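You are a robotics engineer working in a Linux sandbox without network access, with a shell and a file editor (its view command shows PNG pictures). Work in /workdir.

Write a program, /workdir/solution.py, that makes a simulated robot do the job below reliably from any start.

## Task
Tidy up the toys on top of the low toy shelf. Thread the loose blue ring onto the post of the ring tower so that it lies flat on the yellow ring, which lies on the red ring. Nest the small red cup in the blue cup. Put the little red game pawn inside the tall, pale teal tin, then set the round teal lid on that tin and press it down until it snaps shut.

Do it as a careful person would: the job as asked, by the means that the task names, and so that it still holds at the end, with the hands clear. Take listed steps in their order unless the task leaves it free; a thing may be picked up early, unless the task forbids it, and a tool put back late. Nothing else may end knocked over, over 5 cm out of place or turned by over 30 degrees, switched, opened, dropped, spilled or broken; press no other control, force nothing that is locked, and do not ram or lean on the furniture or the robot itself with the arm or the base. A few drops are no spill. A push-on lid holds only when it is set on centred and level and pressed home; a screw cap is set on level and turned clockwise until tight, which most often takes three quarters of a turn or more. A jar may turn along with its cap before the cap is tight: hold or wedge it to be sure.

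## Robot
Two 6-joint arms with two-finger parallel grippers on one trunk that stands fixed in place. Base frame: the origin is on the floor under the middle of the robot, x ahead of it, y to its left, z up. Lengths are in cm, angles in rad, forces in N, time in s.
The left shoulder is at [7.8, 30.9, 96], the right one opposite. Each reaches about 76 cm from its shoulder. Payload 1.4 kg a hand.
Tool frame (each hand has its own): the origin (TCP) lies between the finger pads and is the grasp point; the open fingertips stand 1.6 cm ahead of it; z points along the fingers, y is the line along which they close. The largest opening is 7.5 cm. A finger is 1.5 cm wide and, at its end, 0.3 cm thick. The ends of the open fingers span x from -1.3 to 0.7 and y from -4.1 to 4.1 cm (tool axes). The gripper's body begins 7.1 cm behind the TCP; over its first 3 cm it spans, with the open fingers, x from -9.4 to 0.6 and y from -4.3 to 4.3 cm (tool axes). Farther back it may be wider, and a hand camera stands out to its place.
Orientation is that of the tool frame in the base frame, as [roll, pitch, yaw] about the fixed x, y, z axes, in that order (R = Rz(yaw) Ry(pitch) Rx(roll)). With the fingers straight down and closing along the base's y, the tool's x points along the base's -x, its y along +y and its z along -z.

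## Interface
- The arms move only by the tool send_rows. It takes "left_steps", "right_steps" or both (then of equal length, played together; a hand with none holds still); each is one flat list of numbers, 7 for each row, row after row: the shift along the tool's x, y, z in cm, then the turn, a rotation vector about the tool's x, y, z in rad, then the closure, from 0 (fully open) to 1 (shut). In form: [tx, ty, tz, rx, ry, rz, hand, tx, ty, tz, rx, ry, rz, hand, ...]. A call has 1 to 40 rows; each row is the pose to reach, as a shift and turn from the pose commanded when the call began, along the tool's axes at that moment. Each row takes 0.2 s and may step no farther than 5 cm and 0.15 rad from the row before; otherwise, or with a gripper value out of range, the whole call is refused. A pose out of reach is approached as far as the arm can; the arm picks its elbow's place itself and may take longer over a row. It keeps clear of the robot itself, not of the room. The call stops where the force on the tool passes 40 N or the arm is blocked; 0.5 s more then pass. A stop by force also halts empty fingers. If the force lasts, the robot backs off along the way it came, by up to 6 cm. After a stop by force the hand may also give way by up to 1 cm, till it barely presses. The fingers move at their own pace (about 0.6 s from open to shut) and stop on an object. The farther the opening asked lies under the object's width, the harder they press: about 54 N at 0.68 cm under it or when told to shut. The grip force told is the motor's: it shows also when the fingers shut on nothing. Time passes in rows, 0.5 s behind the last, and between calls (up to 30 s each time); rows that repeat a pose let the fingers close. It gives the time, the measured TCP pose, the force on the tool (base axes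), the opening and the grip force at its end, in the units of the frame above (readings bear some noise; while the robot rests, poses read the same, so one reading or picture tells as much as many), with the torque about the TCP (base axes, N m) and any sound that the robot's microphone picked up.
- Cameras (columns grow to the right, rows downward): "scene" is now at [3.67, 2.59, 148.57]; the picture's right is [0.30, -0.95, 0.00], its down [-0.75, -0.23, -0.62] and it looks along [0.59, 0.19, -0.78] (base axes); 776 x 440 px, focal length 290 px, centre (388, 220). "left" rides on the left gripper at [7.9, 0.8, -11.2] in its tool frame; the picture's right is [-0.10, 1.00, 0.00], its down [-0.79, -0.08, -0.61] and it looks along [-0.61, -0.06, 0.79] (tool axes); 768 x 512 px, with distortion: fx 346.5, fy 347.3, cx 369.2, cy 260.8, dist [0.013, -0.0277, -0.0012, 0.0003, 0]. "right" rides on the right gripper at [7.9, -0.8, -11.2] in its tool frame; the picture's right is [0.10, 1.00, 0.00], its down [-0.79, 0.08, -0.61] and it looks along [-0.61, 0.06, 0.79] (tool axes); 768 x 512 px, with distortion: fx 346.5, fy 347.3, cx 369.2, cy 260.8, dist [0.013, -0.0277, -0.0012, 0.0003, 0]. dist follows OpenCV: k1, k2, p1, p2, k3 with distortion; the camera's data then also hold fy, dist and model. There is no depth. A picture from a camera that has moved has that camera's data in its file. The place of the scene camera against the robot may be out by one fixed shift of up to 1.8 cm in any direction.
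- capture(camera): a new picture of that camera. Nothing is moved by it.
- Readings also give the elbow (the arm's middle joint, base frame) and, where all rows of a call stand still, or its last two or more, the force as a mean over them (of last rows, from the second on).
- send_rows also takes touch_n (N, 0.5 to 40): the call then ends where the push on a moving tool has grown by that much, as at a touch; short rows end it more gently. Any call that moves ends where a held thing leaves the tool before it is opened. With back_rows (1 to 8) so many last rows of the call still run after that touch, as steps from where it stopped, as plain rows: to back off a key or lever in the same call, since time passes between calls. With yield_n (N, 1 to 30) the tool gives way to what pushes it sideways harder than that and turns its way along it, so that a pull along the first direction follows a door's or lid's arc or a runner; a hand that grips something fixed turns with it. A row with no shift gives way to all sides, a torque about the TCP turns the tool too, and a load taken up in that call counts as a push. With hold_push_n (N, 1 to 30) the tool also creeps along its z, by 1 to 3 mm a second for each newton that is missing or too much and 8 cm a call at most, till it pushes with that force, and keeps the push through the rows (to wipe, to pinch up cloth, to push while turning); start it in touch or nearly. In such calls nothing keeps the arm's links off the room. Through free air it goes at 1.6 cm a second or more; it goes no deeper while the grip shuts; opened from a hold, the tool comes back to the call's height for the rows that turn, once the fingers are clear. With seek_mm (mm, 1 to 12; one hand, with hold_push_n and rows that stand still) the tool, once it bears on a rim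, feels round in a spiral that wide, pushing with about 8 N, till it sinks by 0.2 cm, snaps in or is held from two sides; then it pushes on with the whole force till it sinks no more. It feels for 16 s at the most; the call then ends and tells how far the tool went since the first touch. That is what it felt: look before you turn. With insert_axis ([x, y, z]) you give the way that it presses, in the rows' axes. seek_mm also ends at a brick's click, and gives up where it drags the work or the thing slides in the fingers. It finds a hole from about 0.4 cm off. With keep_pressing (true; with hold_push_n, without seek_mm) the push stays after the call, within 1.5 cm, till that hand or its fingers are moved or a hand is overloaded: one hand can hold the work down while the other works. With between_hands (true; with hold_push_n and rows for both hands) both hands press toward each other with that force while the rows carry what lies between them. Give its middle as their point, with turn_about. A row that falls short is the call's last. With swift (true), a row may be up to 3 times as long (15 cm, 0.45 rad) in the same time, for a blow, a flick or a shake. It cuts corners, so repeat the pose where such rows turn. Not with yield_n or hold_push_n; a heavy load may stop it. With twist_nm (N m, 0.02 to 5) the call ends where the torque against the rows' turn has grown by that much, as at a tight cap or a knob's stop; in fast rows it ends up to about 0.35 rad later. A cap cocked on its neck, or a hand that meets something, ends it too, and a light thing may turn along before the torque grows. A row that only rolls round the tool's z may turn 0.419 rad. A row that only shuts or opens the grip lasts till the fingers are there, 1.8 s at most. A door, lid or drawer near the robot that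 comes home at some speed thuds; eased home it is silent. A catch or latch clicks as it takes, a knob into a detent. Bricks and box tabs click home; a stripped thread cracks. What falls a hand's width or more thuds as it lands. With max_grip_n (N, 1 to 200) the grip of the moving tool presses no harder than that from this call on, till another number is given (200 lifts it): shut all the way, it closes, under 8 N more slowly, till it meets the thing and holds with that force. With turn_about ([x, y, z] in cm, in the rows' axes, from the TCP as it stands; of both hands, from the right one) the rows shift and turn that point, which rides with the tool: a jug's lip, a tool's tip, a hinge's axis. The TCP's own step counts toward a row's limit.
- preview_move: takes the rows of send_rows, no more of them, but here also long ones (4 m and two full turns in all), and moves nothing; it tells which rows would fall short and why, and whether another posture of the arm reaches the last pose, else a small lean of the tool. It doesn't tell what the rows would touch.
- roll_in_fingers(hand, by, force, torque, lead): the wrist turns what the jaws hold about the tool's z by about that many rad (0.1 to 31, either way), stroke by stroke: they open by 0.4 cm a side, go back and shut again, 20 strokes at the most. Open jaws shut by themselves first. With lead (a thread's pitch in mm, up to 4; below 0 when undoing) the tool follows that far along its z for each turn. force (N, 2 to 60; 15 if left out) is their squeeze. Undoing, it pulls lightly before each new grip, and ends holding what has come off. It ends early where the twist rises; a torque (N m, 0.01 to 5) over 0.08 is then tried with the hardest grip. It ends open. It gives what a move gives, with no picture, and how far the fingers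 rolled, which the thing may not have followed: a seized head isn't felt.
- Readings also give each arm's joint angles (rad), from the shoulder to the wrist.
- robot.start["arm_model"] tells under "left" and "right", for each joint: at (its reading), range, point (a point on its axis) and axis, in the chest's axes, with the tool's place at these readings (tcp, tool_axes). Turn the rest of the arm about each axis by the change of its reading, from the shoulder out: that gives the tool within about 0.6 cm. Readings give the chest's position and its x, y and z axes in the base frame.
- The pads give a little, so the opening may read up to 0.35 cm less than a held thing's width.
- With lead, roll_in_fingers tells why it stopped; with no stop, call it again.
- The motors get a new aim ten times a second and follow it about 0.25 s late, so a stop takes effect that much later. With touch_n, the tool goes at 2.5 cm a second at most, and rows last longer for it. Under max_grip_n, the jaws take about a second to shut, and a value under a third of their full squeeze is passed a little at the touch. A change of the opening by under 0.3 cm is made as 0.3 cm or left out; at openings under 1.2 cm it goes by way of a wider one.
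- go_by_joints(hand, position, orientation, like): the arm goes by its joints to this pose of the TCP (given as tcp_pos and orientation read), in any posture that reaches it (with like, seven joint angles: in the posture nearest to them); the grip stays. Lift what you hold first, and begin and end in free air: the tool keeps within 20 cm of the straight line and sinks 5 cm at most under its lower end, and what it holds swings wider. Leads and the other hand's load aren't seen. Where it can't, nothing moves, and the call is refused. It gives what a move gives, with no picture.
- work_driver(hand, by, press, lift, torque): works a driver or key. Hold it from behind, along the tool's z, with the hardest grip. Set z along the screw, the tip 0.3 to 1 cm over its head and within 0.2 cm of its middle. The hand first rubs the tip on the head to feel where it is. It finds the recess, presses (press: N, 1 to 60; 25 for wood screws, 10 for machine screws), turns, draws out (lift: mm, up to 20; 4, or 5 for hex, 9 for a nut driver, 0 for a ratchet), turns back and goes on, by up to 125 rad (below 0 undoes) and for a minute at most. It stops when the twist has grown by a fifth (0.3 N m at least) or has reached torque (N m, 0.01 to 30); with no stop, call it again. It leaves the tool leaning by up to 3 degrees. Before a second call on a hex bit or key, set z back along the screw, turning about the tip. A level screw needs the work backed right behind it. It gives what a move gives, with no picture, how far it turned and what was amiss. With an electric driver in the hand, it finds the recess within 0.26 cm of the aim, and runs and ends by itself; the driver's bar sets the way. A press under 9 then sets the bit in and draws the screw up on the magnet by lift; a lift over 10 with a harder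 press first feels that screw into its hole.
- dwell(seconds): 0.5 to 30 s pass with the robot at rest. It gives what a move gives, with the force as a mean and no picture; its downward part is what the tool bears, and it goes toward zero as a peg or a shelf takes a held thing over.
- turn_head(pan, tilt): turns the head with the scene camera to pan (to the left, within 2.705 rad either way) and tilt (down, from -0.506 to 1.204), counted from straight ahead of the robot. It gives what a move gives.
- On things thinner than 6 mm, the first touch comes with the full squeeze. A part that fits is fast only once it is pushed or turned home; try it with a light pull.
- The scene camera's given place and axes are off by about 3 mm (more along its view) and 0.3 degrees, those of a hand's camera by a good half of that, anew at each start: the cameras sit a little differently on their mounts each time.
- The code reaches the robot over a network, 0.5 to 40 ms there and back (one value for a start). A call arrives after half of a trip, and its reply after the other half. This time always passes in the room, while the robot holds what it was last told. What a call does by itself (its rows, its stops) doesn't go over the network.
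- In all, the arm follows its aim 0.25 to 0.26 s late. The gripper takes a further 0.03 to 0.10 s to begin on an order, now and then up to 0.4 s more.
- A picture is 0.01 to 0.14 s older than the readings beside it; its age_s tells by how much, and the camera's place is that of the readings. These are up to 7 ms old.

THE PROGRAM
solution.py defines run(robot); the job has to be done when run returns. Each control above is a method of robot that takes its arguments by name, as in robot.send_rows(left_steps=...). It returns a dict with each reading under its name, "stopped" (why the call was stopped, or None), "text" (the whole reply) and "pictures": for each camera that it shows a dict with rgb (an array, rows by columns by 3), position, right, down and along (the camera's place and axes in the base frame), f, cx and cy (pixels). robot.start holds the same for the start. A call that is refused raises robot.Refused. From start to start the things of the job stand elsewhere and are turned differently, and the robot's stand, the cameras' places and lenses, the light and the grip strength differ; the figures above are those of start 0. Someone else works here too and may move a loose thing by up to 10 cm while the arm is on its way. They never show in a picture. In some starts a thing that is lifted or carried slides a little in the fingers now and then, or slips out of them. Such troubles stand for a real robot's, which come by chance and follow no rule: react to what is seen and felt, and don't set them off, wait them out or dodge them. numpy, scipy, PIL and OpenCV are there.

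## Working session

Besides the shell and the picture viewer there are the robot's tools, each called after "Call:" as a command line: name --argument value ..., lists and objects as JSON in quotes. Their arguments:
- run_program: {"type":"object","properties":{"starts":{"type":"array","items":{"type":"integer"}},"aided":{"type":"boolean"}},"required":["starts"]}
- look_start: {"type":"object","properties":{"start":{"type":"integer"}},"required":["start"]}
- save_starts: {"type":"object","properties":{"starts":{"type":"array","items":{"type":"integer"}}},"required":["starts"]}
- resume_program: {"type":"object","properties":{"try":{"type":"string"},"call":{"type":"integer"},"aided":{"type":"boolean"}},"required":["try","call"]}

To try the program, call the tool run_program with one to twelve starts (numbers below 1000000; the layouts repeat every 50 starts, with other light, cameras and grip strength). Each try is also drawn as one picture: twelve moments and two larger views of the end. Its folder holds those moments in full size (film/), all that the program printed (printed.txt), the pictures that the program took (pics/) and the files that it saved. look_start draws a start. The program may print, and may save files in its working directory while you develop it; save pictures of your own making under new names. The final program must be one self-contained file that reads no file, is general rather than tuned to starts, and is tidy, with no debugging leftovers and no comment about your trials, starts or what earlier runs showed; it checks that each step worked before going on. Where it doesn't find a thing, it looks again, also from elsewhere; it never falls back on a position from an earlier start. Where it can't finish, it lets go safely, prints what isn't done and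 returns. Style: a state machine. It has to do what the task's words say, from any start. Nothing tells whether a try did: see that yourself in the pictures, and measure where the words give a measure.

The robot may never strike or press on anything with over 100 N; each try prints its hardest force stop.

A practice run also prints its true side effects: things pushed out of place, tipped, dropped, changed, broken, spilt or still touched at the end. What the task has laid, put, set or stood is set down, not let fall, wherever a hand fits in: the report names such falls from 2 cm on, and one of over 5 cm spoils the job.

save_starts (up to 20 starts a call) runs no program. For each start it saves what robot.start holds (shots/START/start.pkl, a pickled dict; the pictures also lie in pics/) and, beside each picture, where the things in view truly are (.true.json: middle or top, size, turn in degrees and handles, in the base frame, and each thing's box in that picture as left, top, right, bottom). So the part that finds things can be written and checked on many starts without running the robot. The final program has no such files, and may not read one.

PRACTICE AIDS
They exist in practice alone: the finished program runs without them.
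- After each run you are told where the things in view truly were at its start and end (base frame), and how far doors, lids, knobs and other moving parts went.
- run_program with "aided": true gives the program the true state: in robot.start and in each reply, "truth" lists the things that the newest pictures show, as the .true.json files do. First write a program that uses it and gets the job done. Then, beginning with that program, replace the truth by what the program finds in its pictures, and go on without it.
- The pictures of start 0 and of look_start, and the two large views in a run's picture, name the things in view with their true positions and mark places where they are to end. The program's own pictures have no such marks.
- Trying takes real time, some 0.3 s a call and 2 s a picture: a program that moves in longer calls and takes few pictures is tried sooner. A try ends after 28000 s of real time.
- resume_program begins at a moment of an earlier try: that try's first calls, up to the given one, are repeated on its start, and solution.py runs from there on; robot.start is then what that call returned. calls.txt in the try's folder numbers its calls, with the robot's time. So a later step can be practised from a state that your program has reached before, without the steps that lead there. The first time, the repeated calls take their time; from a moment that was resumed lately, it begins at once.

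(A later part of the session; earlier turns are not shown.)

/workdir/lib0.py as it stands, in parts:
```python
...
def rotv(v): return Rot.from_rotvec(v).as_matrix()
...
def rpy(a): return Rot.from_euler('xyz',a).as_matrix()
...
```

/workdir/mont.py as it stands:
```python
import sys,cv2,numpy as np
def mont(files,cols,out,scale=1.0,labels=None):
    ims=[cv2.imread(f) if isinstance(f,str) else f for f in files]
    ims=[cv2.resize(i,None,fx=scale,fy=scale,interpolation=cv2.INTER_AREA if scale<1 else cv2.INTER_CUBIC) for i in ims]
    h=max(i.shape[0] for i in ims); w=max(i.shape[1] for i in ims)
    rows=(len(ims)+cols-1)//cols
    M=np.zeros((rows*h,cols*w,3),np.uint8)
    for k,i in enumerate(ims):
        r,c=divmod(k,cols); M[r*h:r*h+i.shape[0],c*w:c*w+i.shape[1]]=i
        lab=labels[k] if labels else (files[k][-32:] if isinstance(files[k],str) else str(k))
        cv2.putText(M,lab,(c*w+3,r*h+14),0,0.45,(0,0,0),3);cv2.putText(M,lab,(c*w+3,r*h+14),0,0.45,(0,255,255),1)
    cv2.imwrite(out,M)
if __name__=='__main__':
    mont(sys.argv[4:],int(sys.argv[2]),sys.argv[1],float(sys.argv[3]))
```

View /workdir/v/a.png

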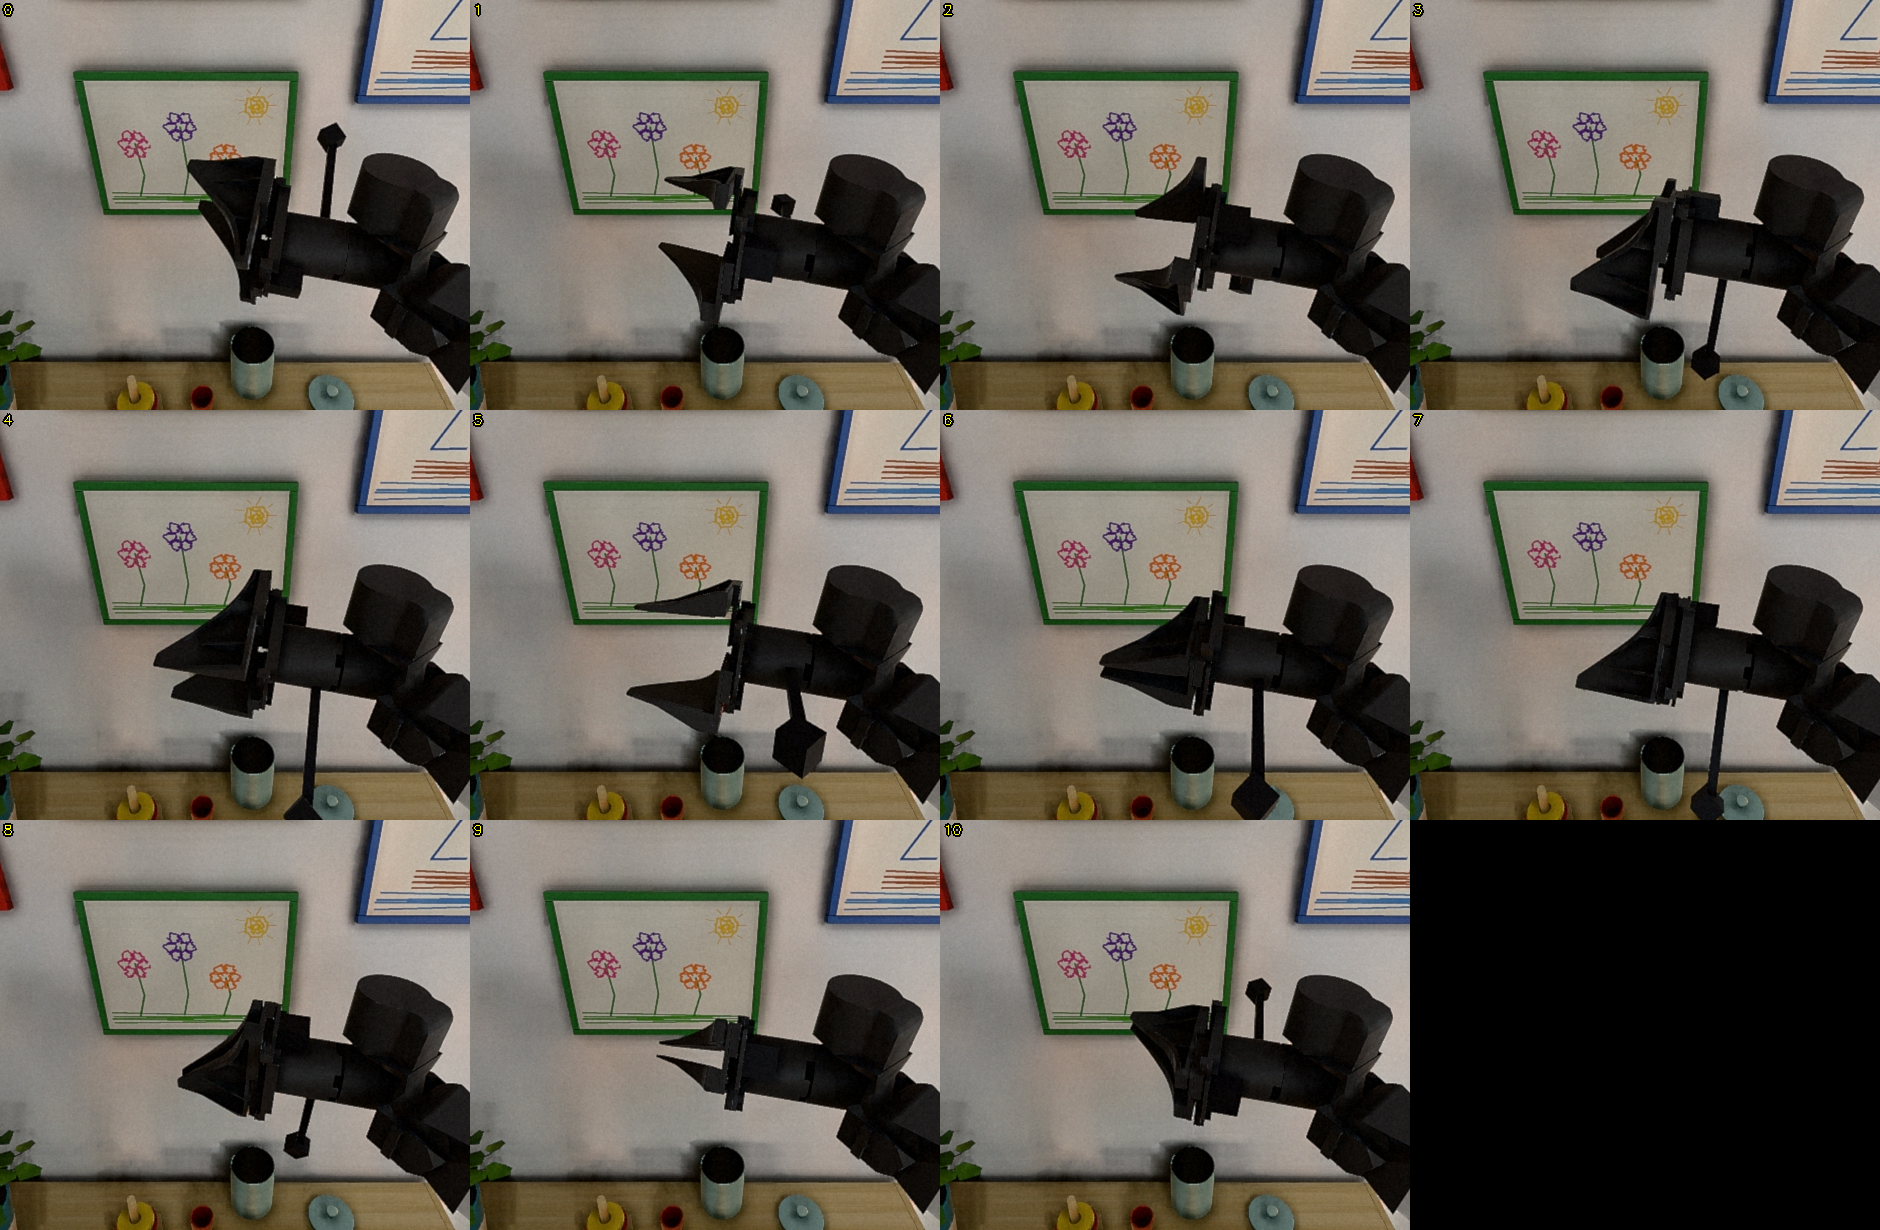

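View /workdir/v/b.png

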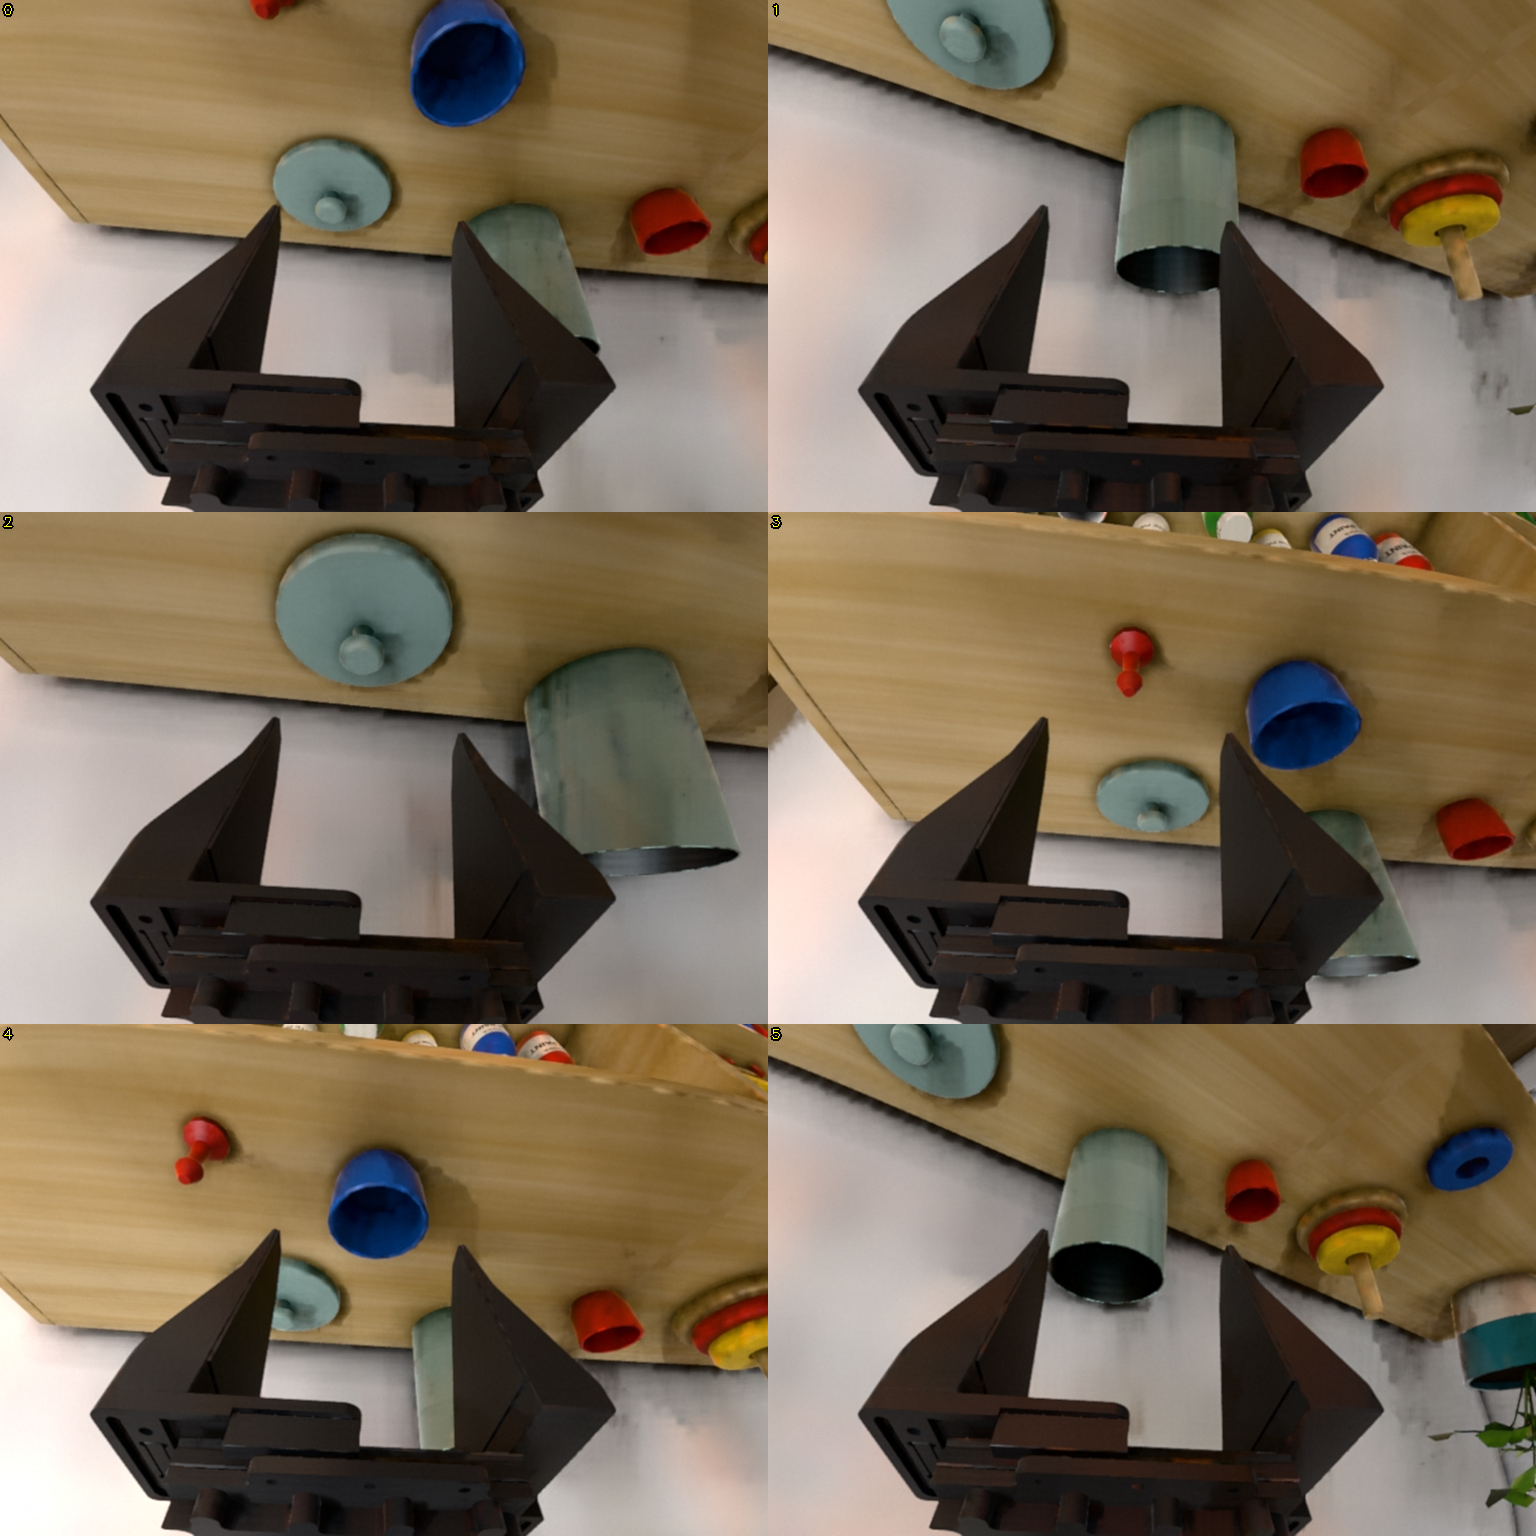

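View /workdir/v/c.png

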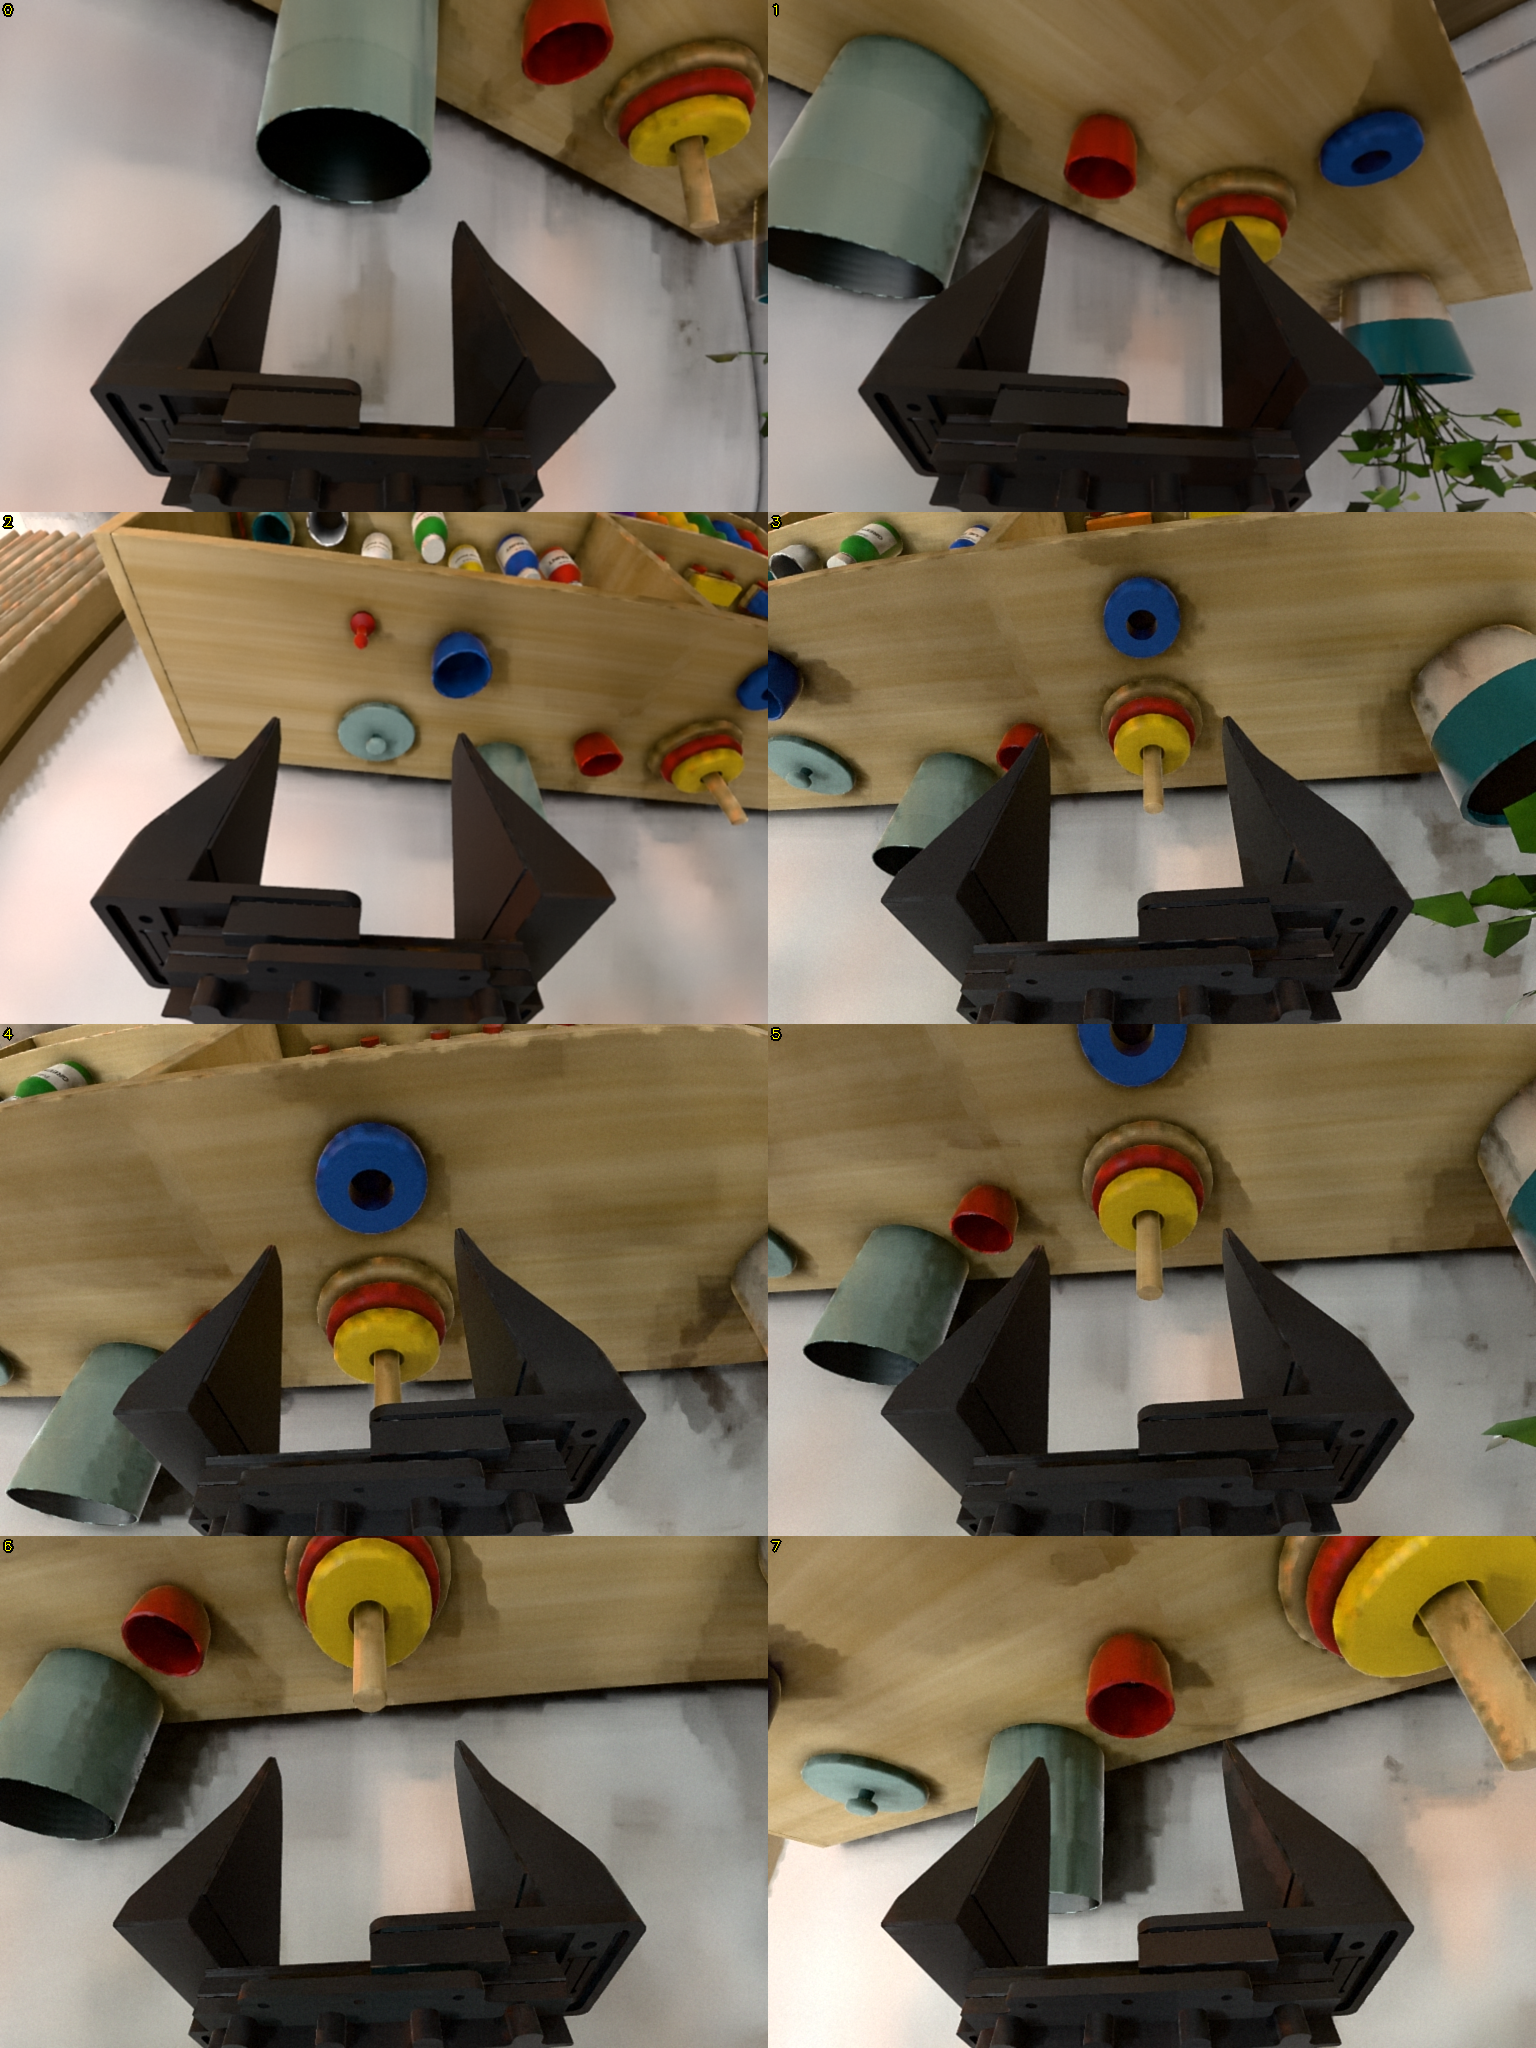

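```bash
cd /workdir && cat > carve.py <<'E'
import cv2,pickle,numpy as np
from lib0 import *
from scipy.optimize import least_squares,minimize
from scipy import ndimage as ni
L=pickle.load(open('runs/005_start8/log.pkl','rb'))[:22]
def proj(pic,P):
    d=P-pic['position']; z=d@pic['along']
    return np.stack([pic['cx']+pic['f']*(d@pic['right'])/z,pic['cy']+pic['f']*(d@pic['down'])/z],-1)
M=[];D=[];PO=[]
for l in L:
    g=cv2.GaussianBlur(l['pic']['rgb'],(0,0),0.6).astype(float)
    m=(g.max(2)<70)&((g.max(2)-g.min(2))<22)
    m=ni.binary_closing(m,iterations=1)
    M.append(m); D.append(ni.distance_transform_edt(~m)-ni.distance_transform_edt(m))
    PO.append((np.array(l['rd']['right_tcp_pos']),rpy(l['rd']['right_orientation']),l['rd']['right_gripper_width']))
c0=np.mean([p+R@[-4.4,0,0] for p,R,w in PO],0)
def pose(i,x):
    p,R,w=PO[i]; E=rotv(x[3:6]); return c0+E@(p-c0)+x[:3],E@R
def tips(i,x):
    p,R=pose(i,x); w=PO[i][2]/2+0.15
    return proj(L[i]['pic'],p+np.array([[-0.3,w,1.6],[-0.3,-w,1.6]])@R.T)
x=np.zeros(6)
for it in range(4):
    obs=[]
    for i in range(22):
        p,R=pose(i,x); t=tips(i,x)
        dz=proj(L[i]['pic'],p+R@[0.3,0,1])-proj(L[i]['pic'],p); dz/=np.linalg.norm(dz)
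        if np.linalg.norm(t[0]-t[1])<25: continue
        ys,xs=np.nonzero(M[i]); pts=np.c_[xs,ys]
        for k in range(2):
            near=pts[np.linalg.norm(pts-t[k],axis=1)<(22 if it==0 else 12)]
            if len(near)<10: continue
            s=near@dz; obs.append((i,k,near[s>s.max()-1.5].mean(0)+dz*1))
    f=lambda x:np.concatenate([tips(i,x)[k]-o for i,k,o in obs]+[x[:3]*0.3])
    x=least_squares(f,x,loss='soft_l1').x
    print(len(obs),x,np.median(np.abs(f(x))))
gx,gy,gz=np.arange(-14,12,0.2),np.arange(-8,8.01,0.2),np.arange(-24,3,0.2)
G=np.stack(np.meshgrid(gx,gy,gz,indexing='ij'),-1).reshape(-1,3)
out=[]
for idx in (range(11),range(11,22)):
    bad=np.zeros(len(G),int)
    for i in idx:
        p,R=pose(i,x); uv=proj(L[i]['pic'],p+G@R.T)
        d=ni.map_coordinates(D[i],[uv[:,1],uv[:,0]],order=1,cval=-1)
        bad+=d>1.0
    V=(bad==0).reshape(len(gx),len(gy),len(gz))
    lab,n=ni.label(V); V=lab==np.argmax(np.bincount(lab.ravel())[1:])+1
    out.append(V)
    print('width',PO[idx[0]][2])
    for k in range(len(gz)-1,-1,-1):
        if V[:,:,k].any() and (k%3==2 and gz[k]>-10 or k%10==0):
            s=V[:,:,k]; t=f'z {gz[k]:.1f}: '
            for sel in (gy>0,gy<0):
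                xs=gx[s[:,sel].any(1)]; ys=gy[sel][s[:,sel].any(0)]
                if len(xs): t+=f'x {xs.min():.1f}..{xs.max():.1f} y {ys.min():.1f}..{ys.max():.1f} | '
            print(t)
pickle.dump((gx,gy,gz,out),open('vox.pkl','wb'))
from mont import mont
ims=[]
for V in out:
    for im in (V.sum(1).T,V.sum(0).T,V[:,:,gz>-5].sum(2),V[:,:,(gz>-7)&(gz<-5)].sum(2),V[:,:,(gz>-10)&(gz<-7)].sum(2)):
        im=np.where(im>0,80+im*175/im.max(),0).astype(np.uint8); ims.append(cv2.cvtColor(im,cv2.COLOR_GRAY2BGR))
mont(ims,5,'v/a.png',2.5)
E
python3 carve.py
```

```text
20 [-3.10855383  0.28225686  3.22917796  0.02430751 -0.0970176  -0.02931947] 1.1478518409386993
22 [-3.19379556  0.24756624  3.29793167  0.02728709 -0.09637362 -0.02631256] 1.0561106337182764
22 [-3.19270031  0.24779836  3.29743462  0.0273047  -0.09647772 -0.02633484] 1.0563008370854732
22 [-3.1927021   0.247797    3.29744026  0.02730483 -0.09647816 -0.02633502] 1.0563042249567047
width 7.5
z 1.6: x -0.2..-0.2 y -3.8..-3.8 | 
z 1.0: x -1.2..-0.4 y 3.6..4.0 | x -1.0..0.2 y -4.0..-3.6 | 
z 0.4: x -1.8..-0.2 y 3.6..4.0 | x -1.4..0.2 y -4.2..-3.6 | 
z -0.0: x -2.2..-0.2 y 3.4..4.2 | x -1.8..0.2 y -4.4..-3.6 | 
z -0.2: x -2.2..-0.2 y 3.4..4.2 | x -2.0..0.2 y -4.4..-3.6 | 
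z -0.8: x -2.8..-0.0 y 3.4..4.4 | x -2.6..0.2 y -4.6..-3.6 | 
z -1.4: x -3.4..-0.2 y 3.4..4.6 | x -3.2..0.2 y -4.8..-3.6 | 
z -2.0: x -3.8..-0.0 y 3.4..4.8 | x -4.0..0.2 y -5.2..-3.6 | 
z -2.6: x -4.6..-0.0 y 3.4..5.2 | x -4.6..0.2 y -5.6..-3.6 | 
z -3.2: x -5.2..-0.0 y 3.4..5.4 | x -5.4..0.4 y -5.8..-3.6 | 
z -3.8: x -6.0..-0.0 y 3.2..5.8 | x -6.2..0.4 y -6.2..-3.6 | 
z -4.0: x -6.2..-0.0 y 3.2..6.0 | x -6.8..0.4 y -6.4..-3.6 | 
z -4.4: x -7.2..-0.0 y 3.2..6.2 | x -7.6..0.4 y -6.8..-3.4 | 
z -5.0: x -9.0..-0.0 y 3.0..6.4 | x -9.0..0.4 y -7.0..-3.4 | 
z -5.6: x -9.2..-0.0 y 3.2..6.4 | x -9.2..0.2 y -6.4..-2.6 | 
z -6.0: x -9.8..-0.4 y 0.0..6.2 | x -9.2..0.4 y -6.4..-0.2 | 
z -6.2: x -9.6..-0.4 y 0.0..5.8 | x -9.2..0.4 y -6.4..-0.2 | 
z -6.8: x -9.2..-0.2 y 0.0..4.2 | x -9.4..-0.0 y -4.6..-0.2 | 
z -7.4: x -9.2..-0.0 y 0.0..4.0 | x -9.4..0.2 y -4.6..-0.2 | 
z -8.0: x -8.8..-0.8 y 0.0..3.4 | x -9.2..-1.4 y -3.0..-0.2 | 
z -8.6: x -8.8..-2.2 y 0.0..2.2 | x -9.0..-2.2 y -2.8..-0.2 | 
z -9.2: x -8.8..-2.2 y 0.0..2.2 | x -9.0..-2.2 y -2.8..-0.2 | 
z -9.8: x -8.8..-2.2 y 0.0..2.2 | x -9.2..-2.2 y -2.8..-0.2 | 
z -10.0: x -8.8..-2.2 y 0.0..2.2 | x -8.8..-2.2 y -2.8..-0.2 | 
z -12.0: x -6.6..8.8 y 0.0..2.2 | x -7.0..9.2 y -3.0..-0.2 | 
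z -14.0: x -6.6..-2.2 y 0.0..2.2 | x -7.8..-2.2 y -4.0..-0.2 | 
z -16.0: x -9.0..-2.4 y 0.0..2.2 | x -11.2..-2.2 y -5.6..-0.2 | 
z -18.0: x -10.4..1.4 y 0.0..5.8 | x -11.8..1.4 y -6.8..-0.2 | 
z -20.0: x -8.2..2.6 y 0.0..4.0 | x -8.0..2.2 y -5.6..-0.2 | 
z -22.0: x -5.6..3.2 y 0.0..2.4 | x -5.6..3.0 y -3.0..-0.2 | 
z -24.0: x -5.0..-2.6 y 0.0..0.8 | x -5.0..-3.4 y -0.8..-0.2 | 
width 1.16
z 1.6: x -0.6..-0.6 y 0.6..0.6 | x -0.6..-0.4 y -0.8..-0.8 | 
z 1.0: x -1.4..-0.0 y 0.6..1.0 | x -1.2..0.2 y -1.0..-0.6 | 
z 0.4: x -2.0..-0.0 y 0.6..1.0 | x -1.8..0.2 y -1.2..-0.6 | 
z -0.0: x -2.2..-0.0 y 0.6..1.2 | x -2.2..0.2 y -1.2..-0.6 | 
z -0.2: x -2.4..-0.0 y 0.6..1.2 | x -2.4..0.2 y -1.4..-0.6 | 
z -0.8: x -3.0..-0.0 y 0.6..1.4 | x -3.0..0.2 y -1.6..-0.6 | 
z -1.4: x -3.6..0.2 y 0.6..1.6 | x -3.6..0.2 y -1.8..-0.6 | 
z -2.0: x -4.0..-0.0 y 0.6..1.8 | x -4.2..0.2 y -2.2..-0.8 | 
z -2.6: x -4.6..0.2 y 0.6..2.2 | x -4.8..0.4 y -2.6..-0.8 | 
z -3.2: x -5.4..0.2 y 0.6..2.4 | x -5.4..0.4 y -2.8..-0.8 | 
z -3.8: x -6.2..0.2 y 0.6..2.8 | x -6.4..0.4 y -3.2..-0.8 | 
z -4.0: x -6.6..0.2 y 0.6..3.0 | x -6.8..0.4 y -3.4..-0.8 | 
z -4.4: x -7.8..0.2 y 0.6..3.0 | x -7.6..0.4 y -3.8..-0.8 | 
z -5.0: x -9.2..0.2 y 0.6..3.2 | x -9.2..0.4 y -3.8..-0.8 | 
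z -5.6: x -9.2..0.2 y 0.0..3.2 | x -9.6..0.2 y -3.6..-0.2 | 
z -6.0: x -9.4..0.2 y 0.0..3.0 | x -9.6..0.4 y -3.8..-0.2 | 
z -6.2: x -9.4..0.2 y 0.0..3.0 | x -9.6..0.4 y -4.0..-0.2 | 
z -6.8: x -9.2..0.2 y 0.0..4.2 | x -9.4..0.2 y -4.6..-0.2 | 
z -7.4: x -9.2..-0.0 y 0.0..4.2 | x -9.4..0.2 y -4.4..-0.2 | 
z -8.0: x -8.8..-0.8 y 0.0..3.0 | x -9.2..-1.6 y -2.8..-0.2 | 
z -8.6: x -8.8..-2.2 y 0.0..2.4 | x -9.2..-2.2 y -2.8..-0.2 | 
z -9.2: x -8.8..-2.2 y 0.0..2.2 | x -9.2..-2.2 y -2.8..-0.2 | 
z -9.8: x -8.8..-2.2 y 0.0..2.2 | x -9.2..-2.2 y -2.8..-0.2 | 
z -10.0: x -8.8..-2.2 y 0.0..2.4 | x -8.8..-2.2 y -2.8..-0.2 | 
z -12.0: x -6.8..9.0 y 0.0..2.2 | x -7.0..9.2 y -3.0..-0.2 | 
z -14.0: x -6.6..-2.2 y 0.0..2.2 | x -7.8..-2.2 y -4.0..-0.2 | 
z -16.0: x -9.2..-2.2 y 0.0..2.2 | x -12.6..-2.2 y -5.6..-0.2 | 
z -18.0: x -12.0..1.4 y 0.0..5.8 | x -12.2..1.4 y -6.8..-0.2 | 
z -20.0: x -8.0..2.6 y 0.0..3.8 | x -8.0..2.4 y -5.8..-0.2 | 
z -22.0: x -5.6..3.2 y 0.0..2.4 | x -5.6..3.0 y -2.8..-0.2 | 
z -24.0: x -5.2..-2.8 y 0.0..0.8 | x -5.2..-3.6 y -0.6..-0.2 | 
```

View /workdir/v/a.png

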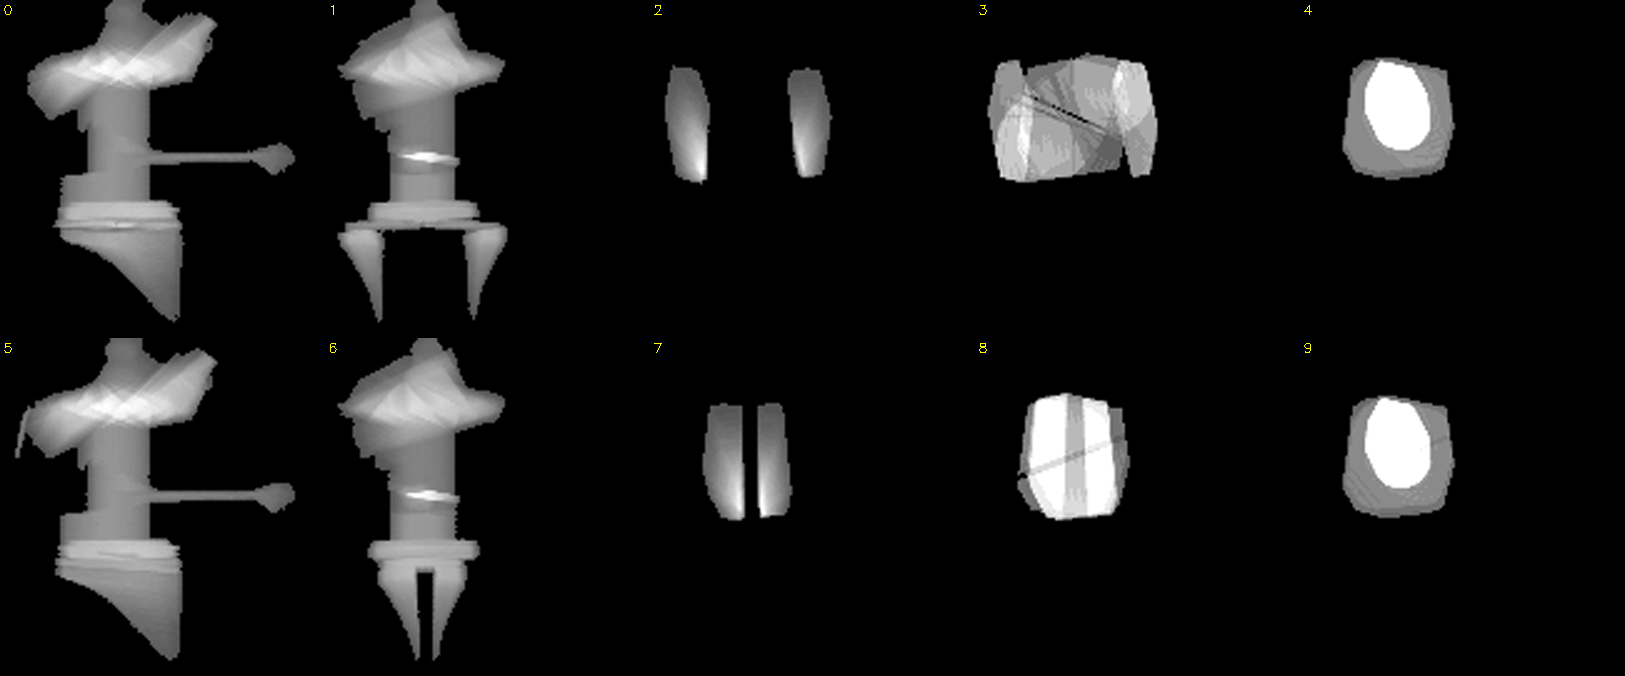

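```bash
cd /workdir && python3 - <<'E'
import cv2,pickle
from mont import mont
L=pickle.load(open('runs/005_start8/log.pkl','rb'))[22:]
ims=[l['pic']['rgb'][:,:,::-1].copy() for l in L]
def crop(i,cx,cy,h):
    c=cv2.getRectSubPix(ims[i],(2*h,2*h),(cx,cy)); c=cv2.resize(c,(440,440),interpolation=cv2.INTER_CUBIC); return c[::-1,::-1]
mont([crop(2,364,100,100),crop(13,100,250,75),crop(3,362,150,45),crop(4,204,128,45),crop(3,535,205,70),crop(13,362,150,60),crop(10,372,153,65),crop(13,665,70,100)],4,'v/a.png',1)
E
```

```text
(no output)
```

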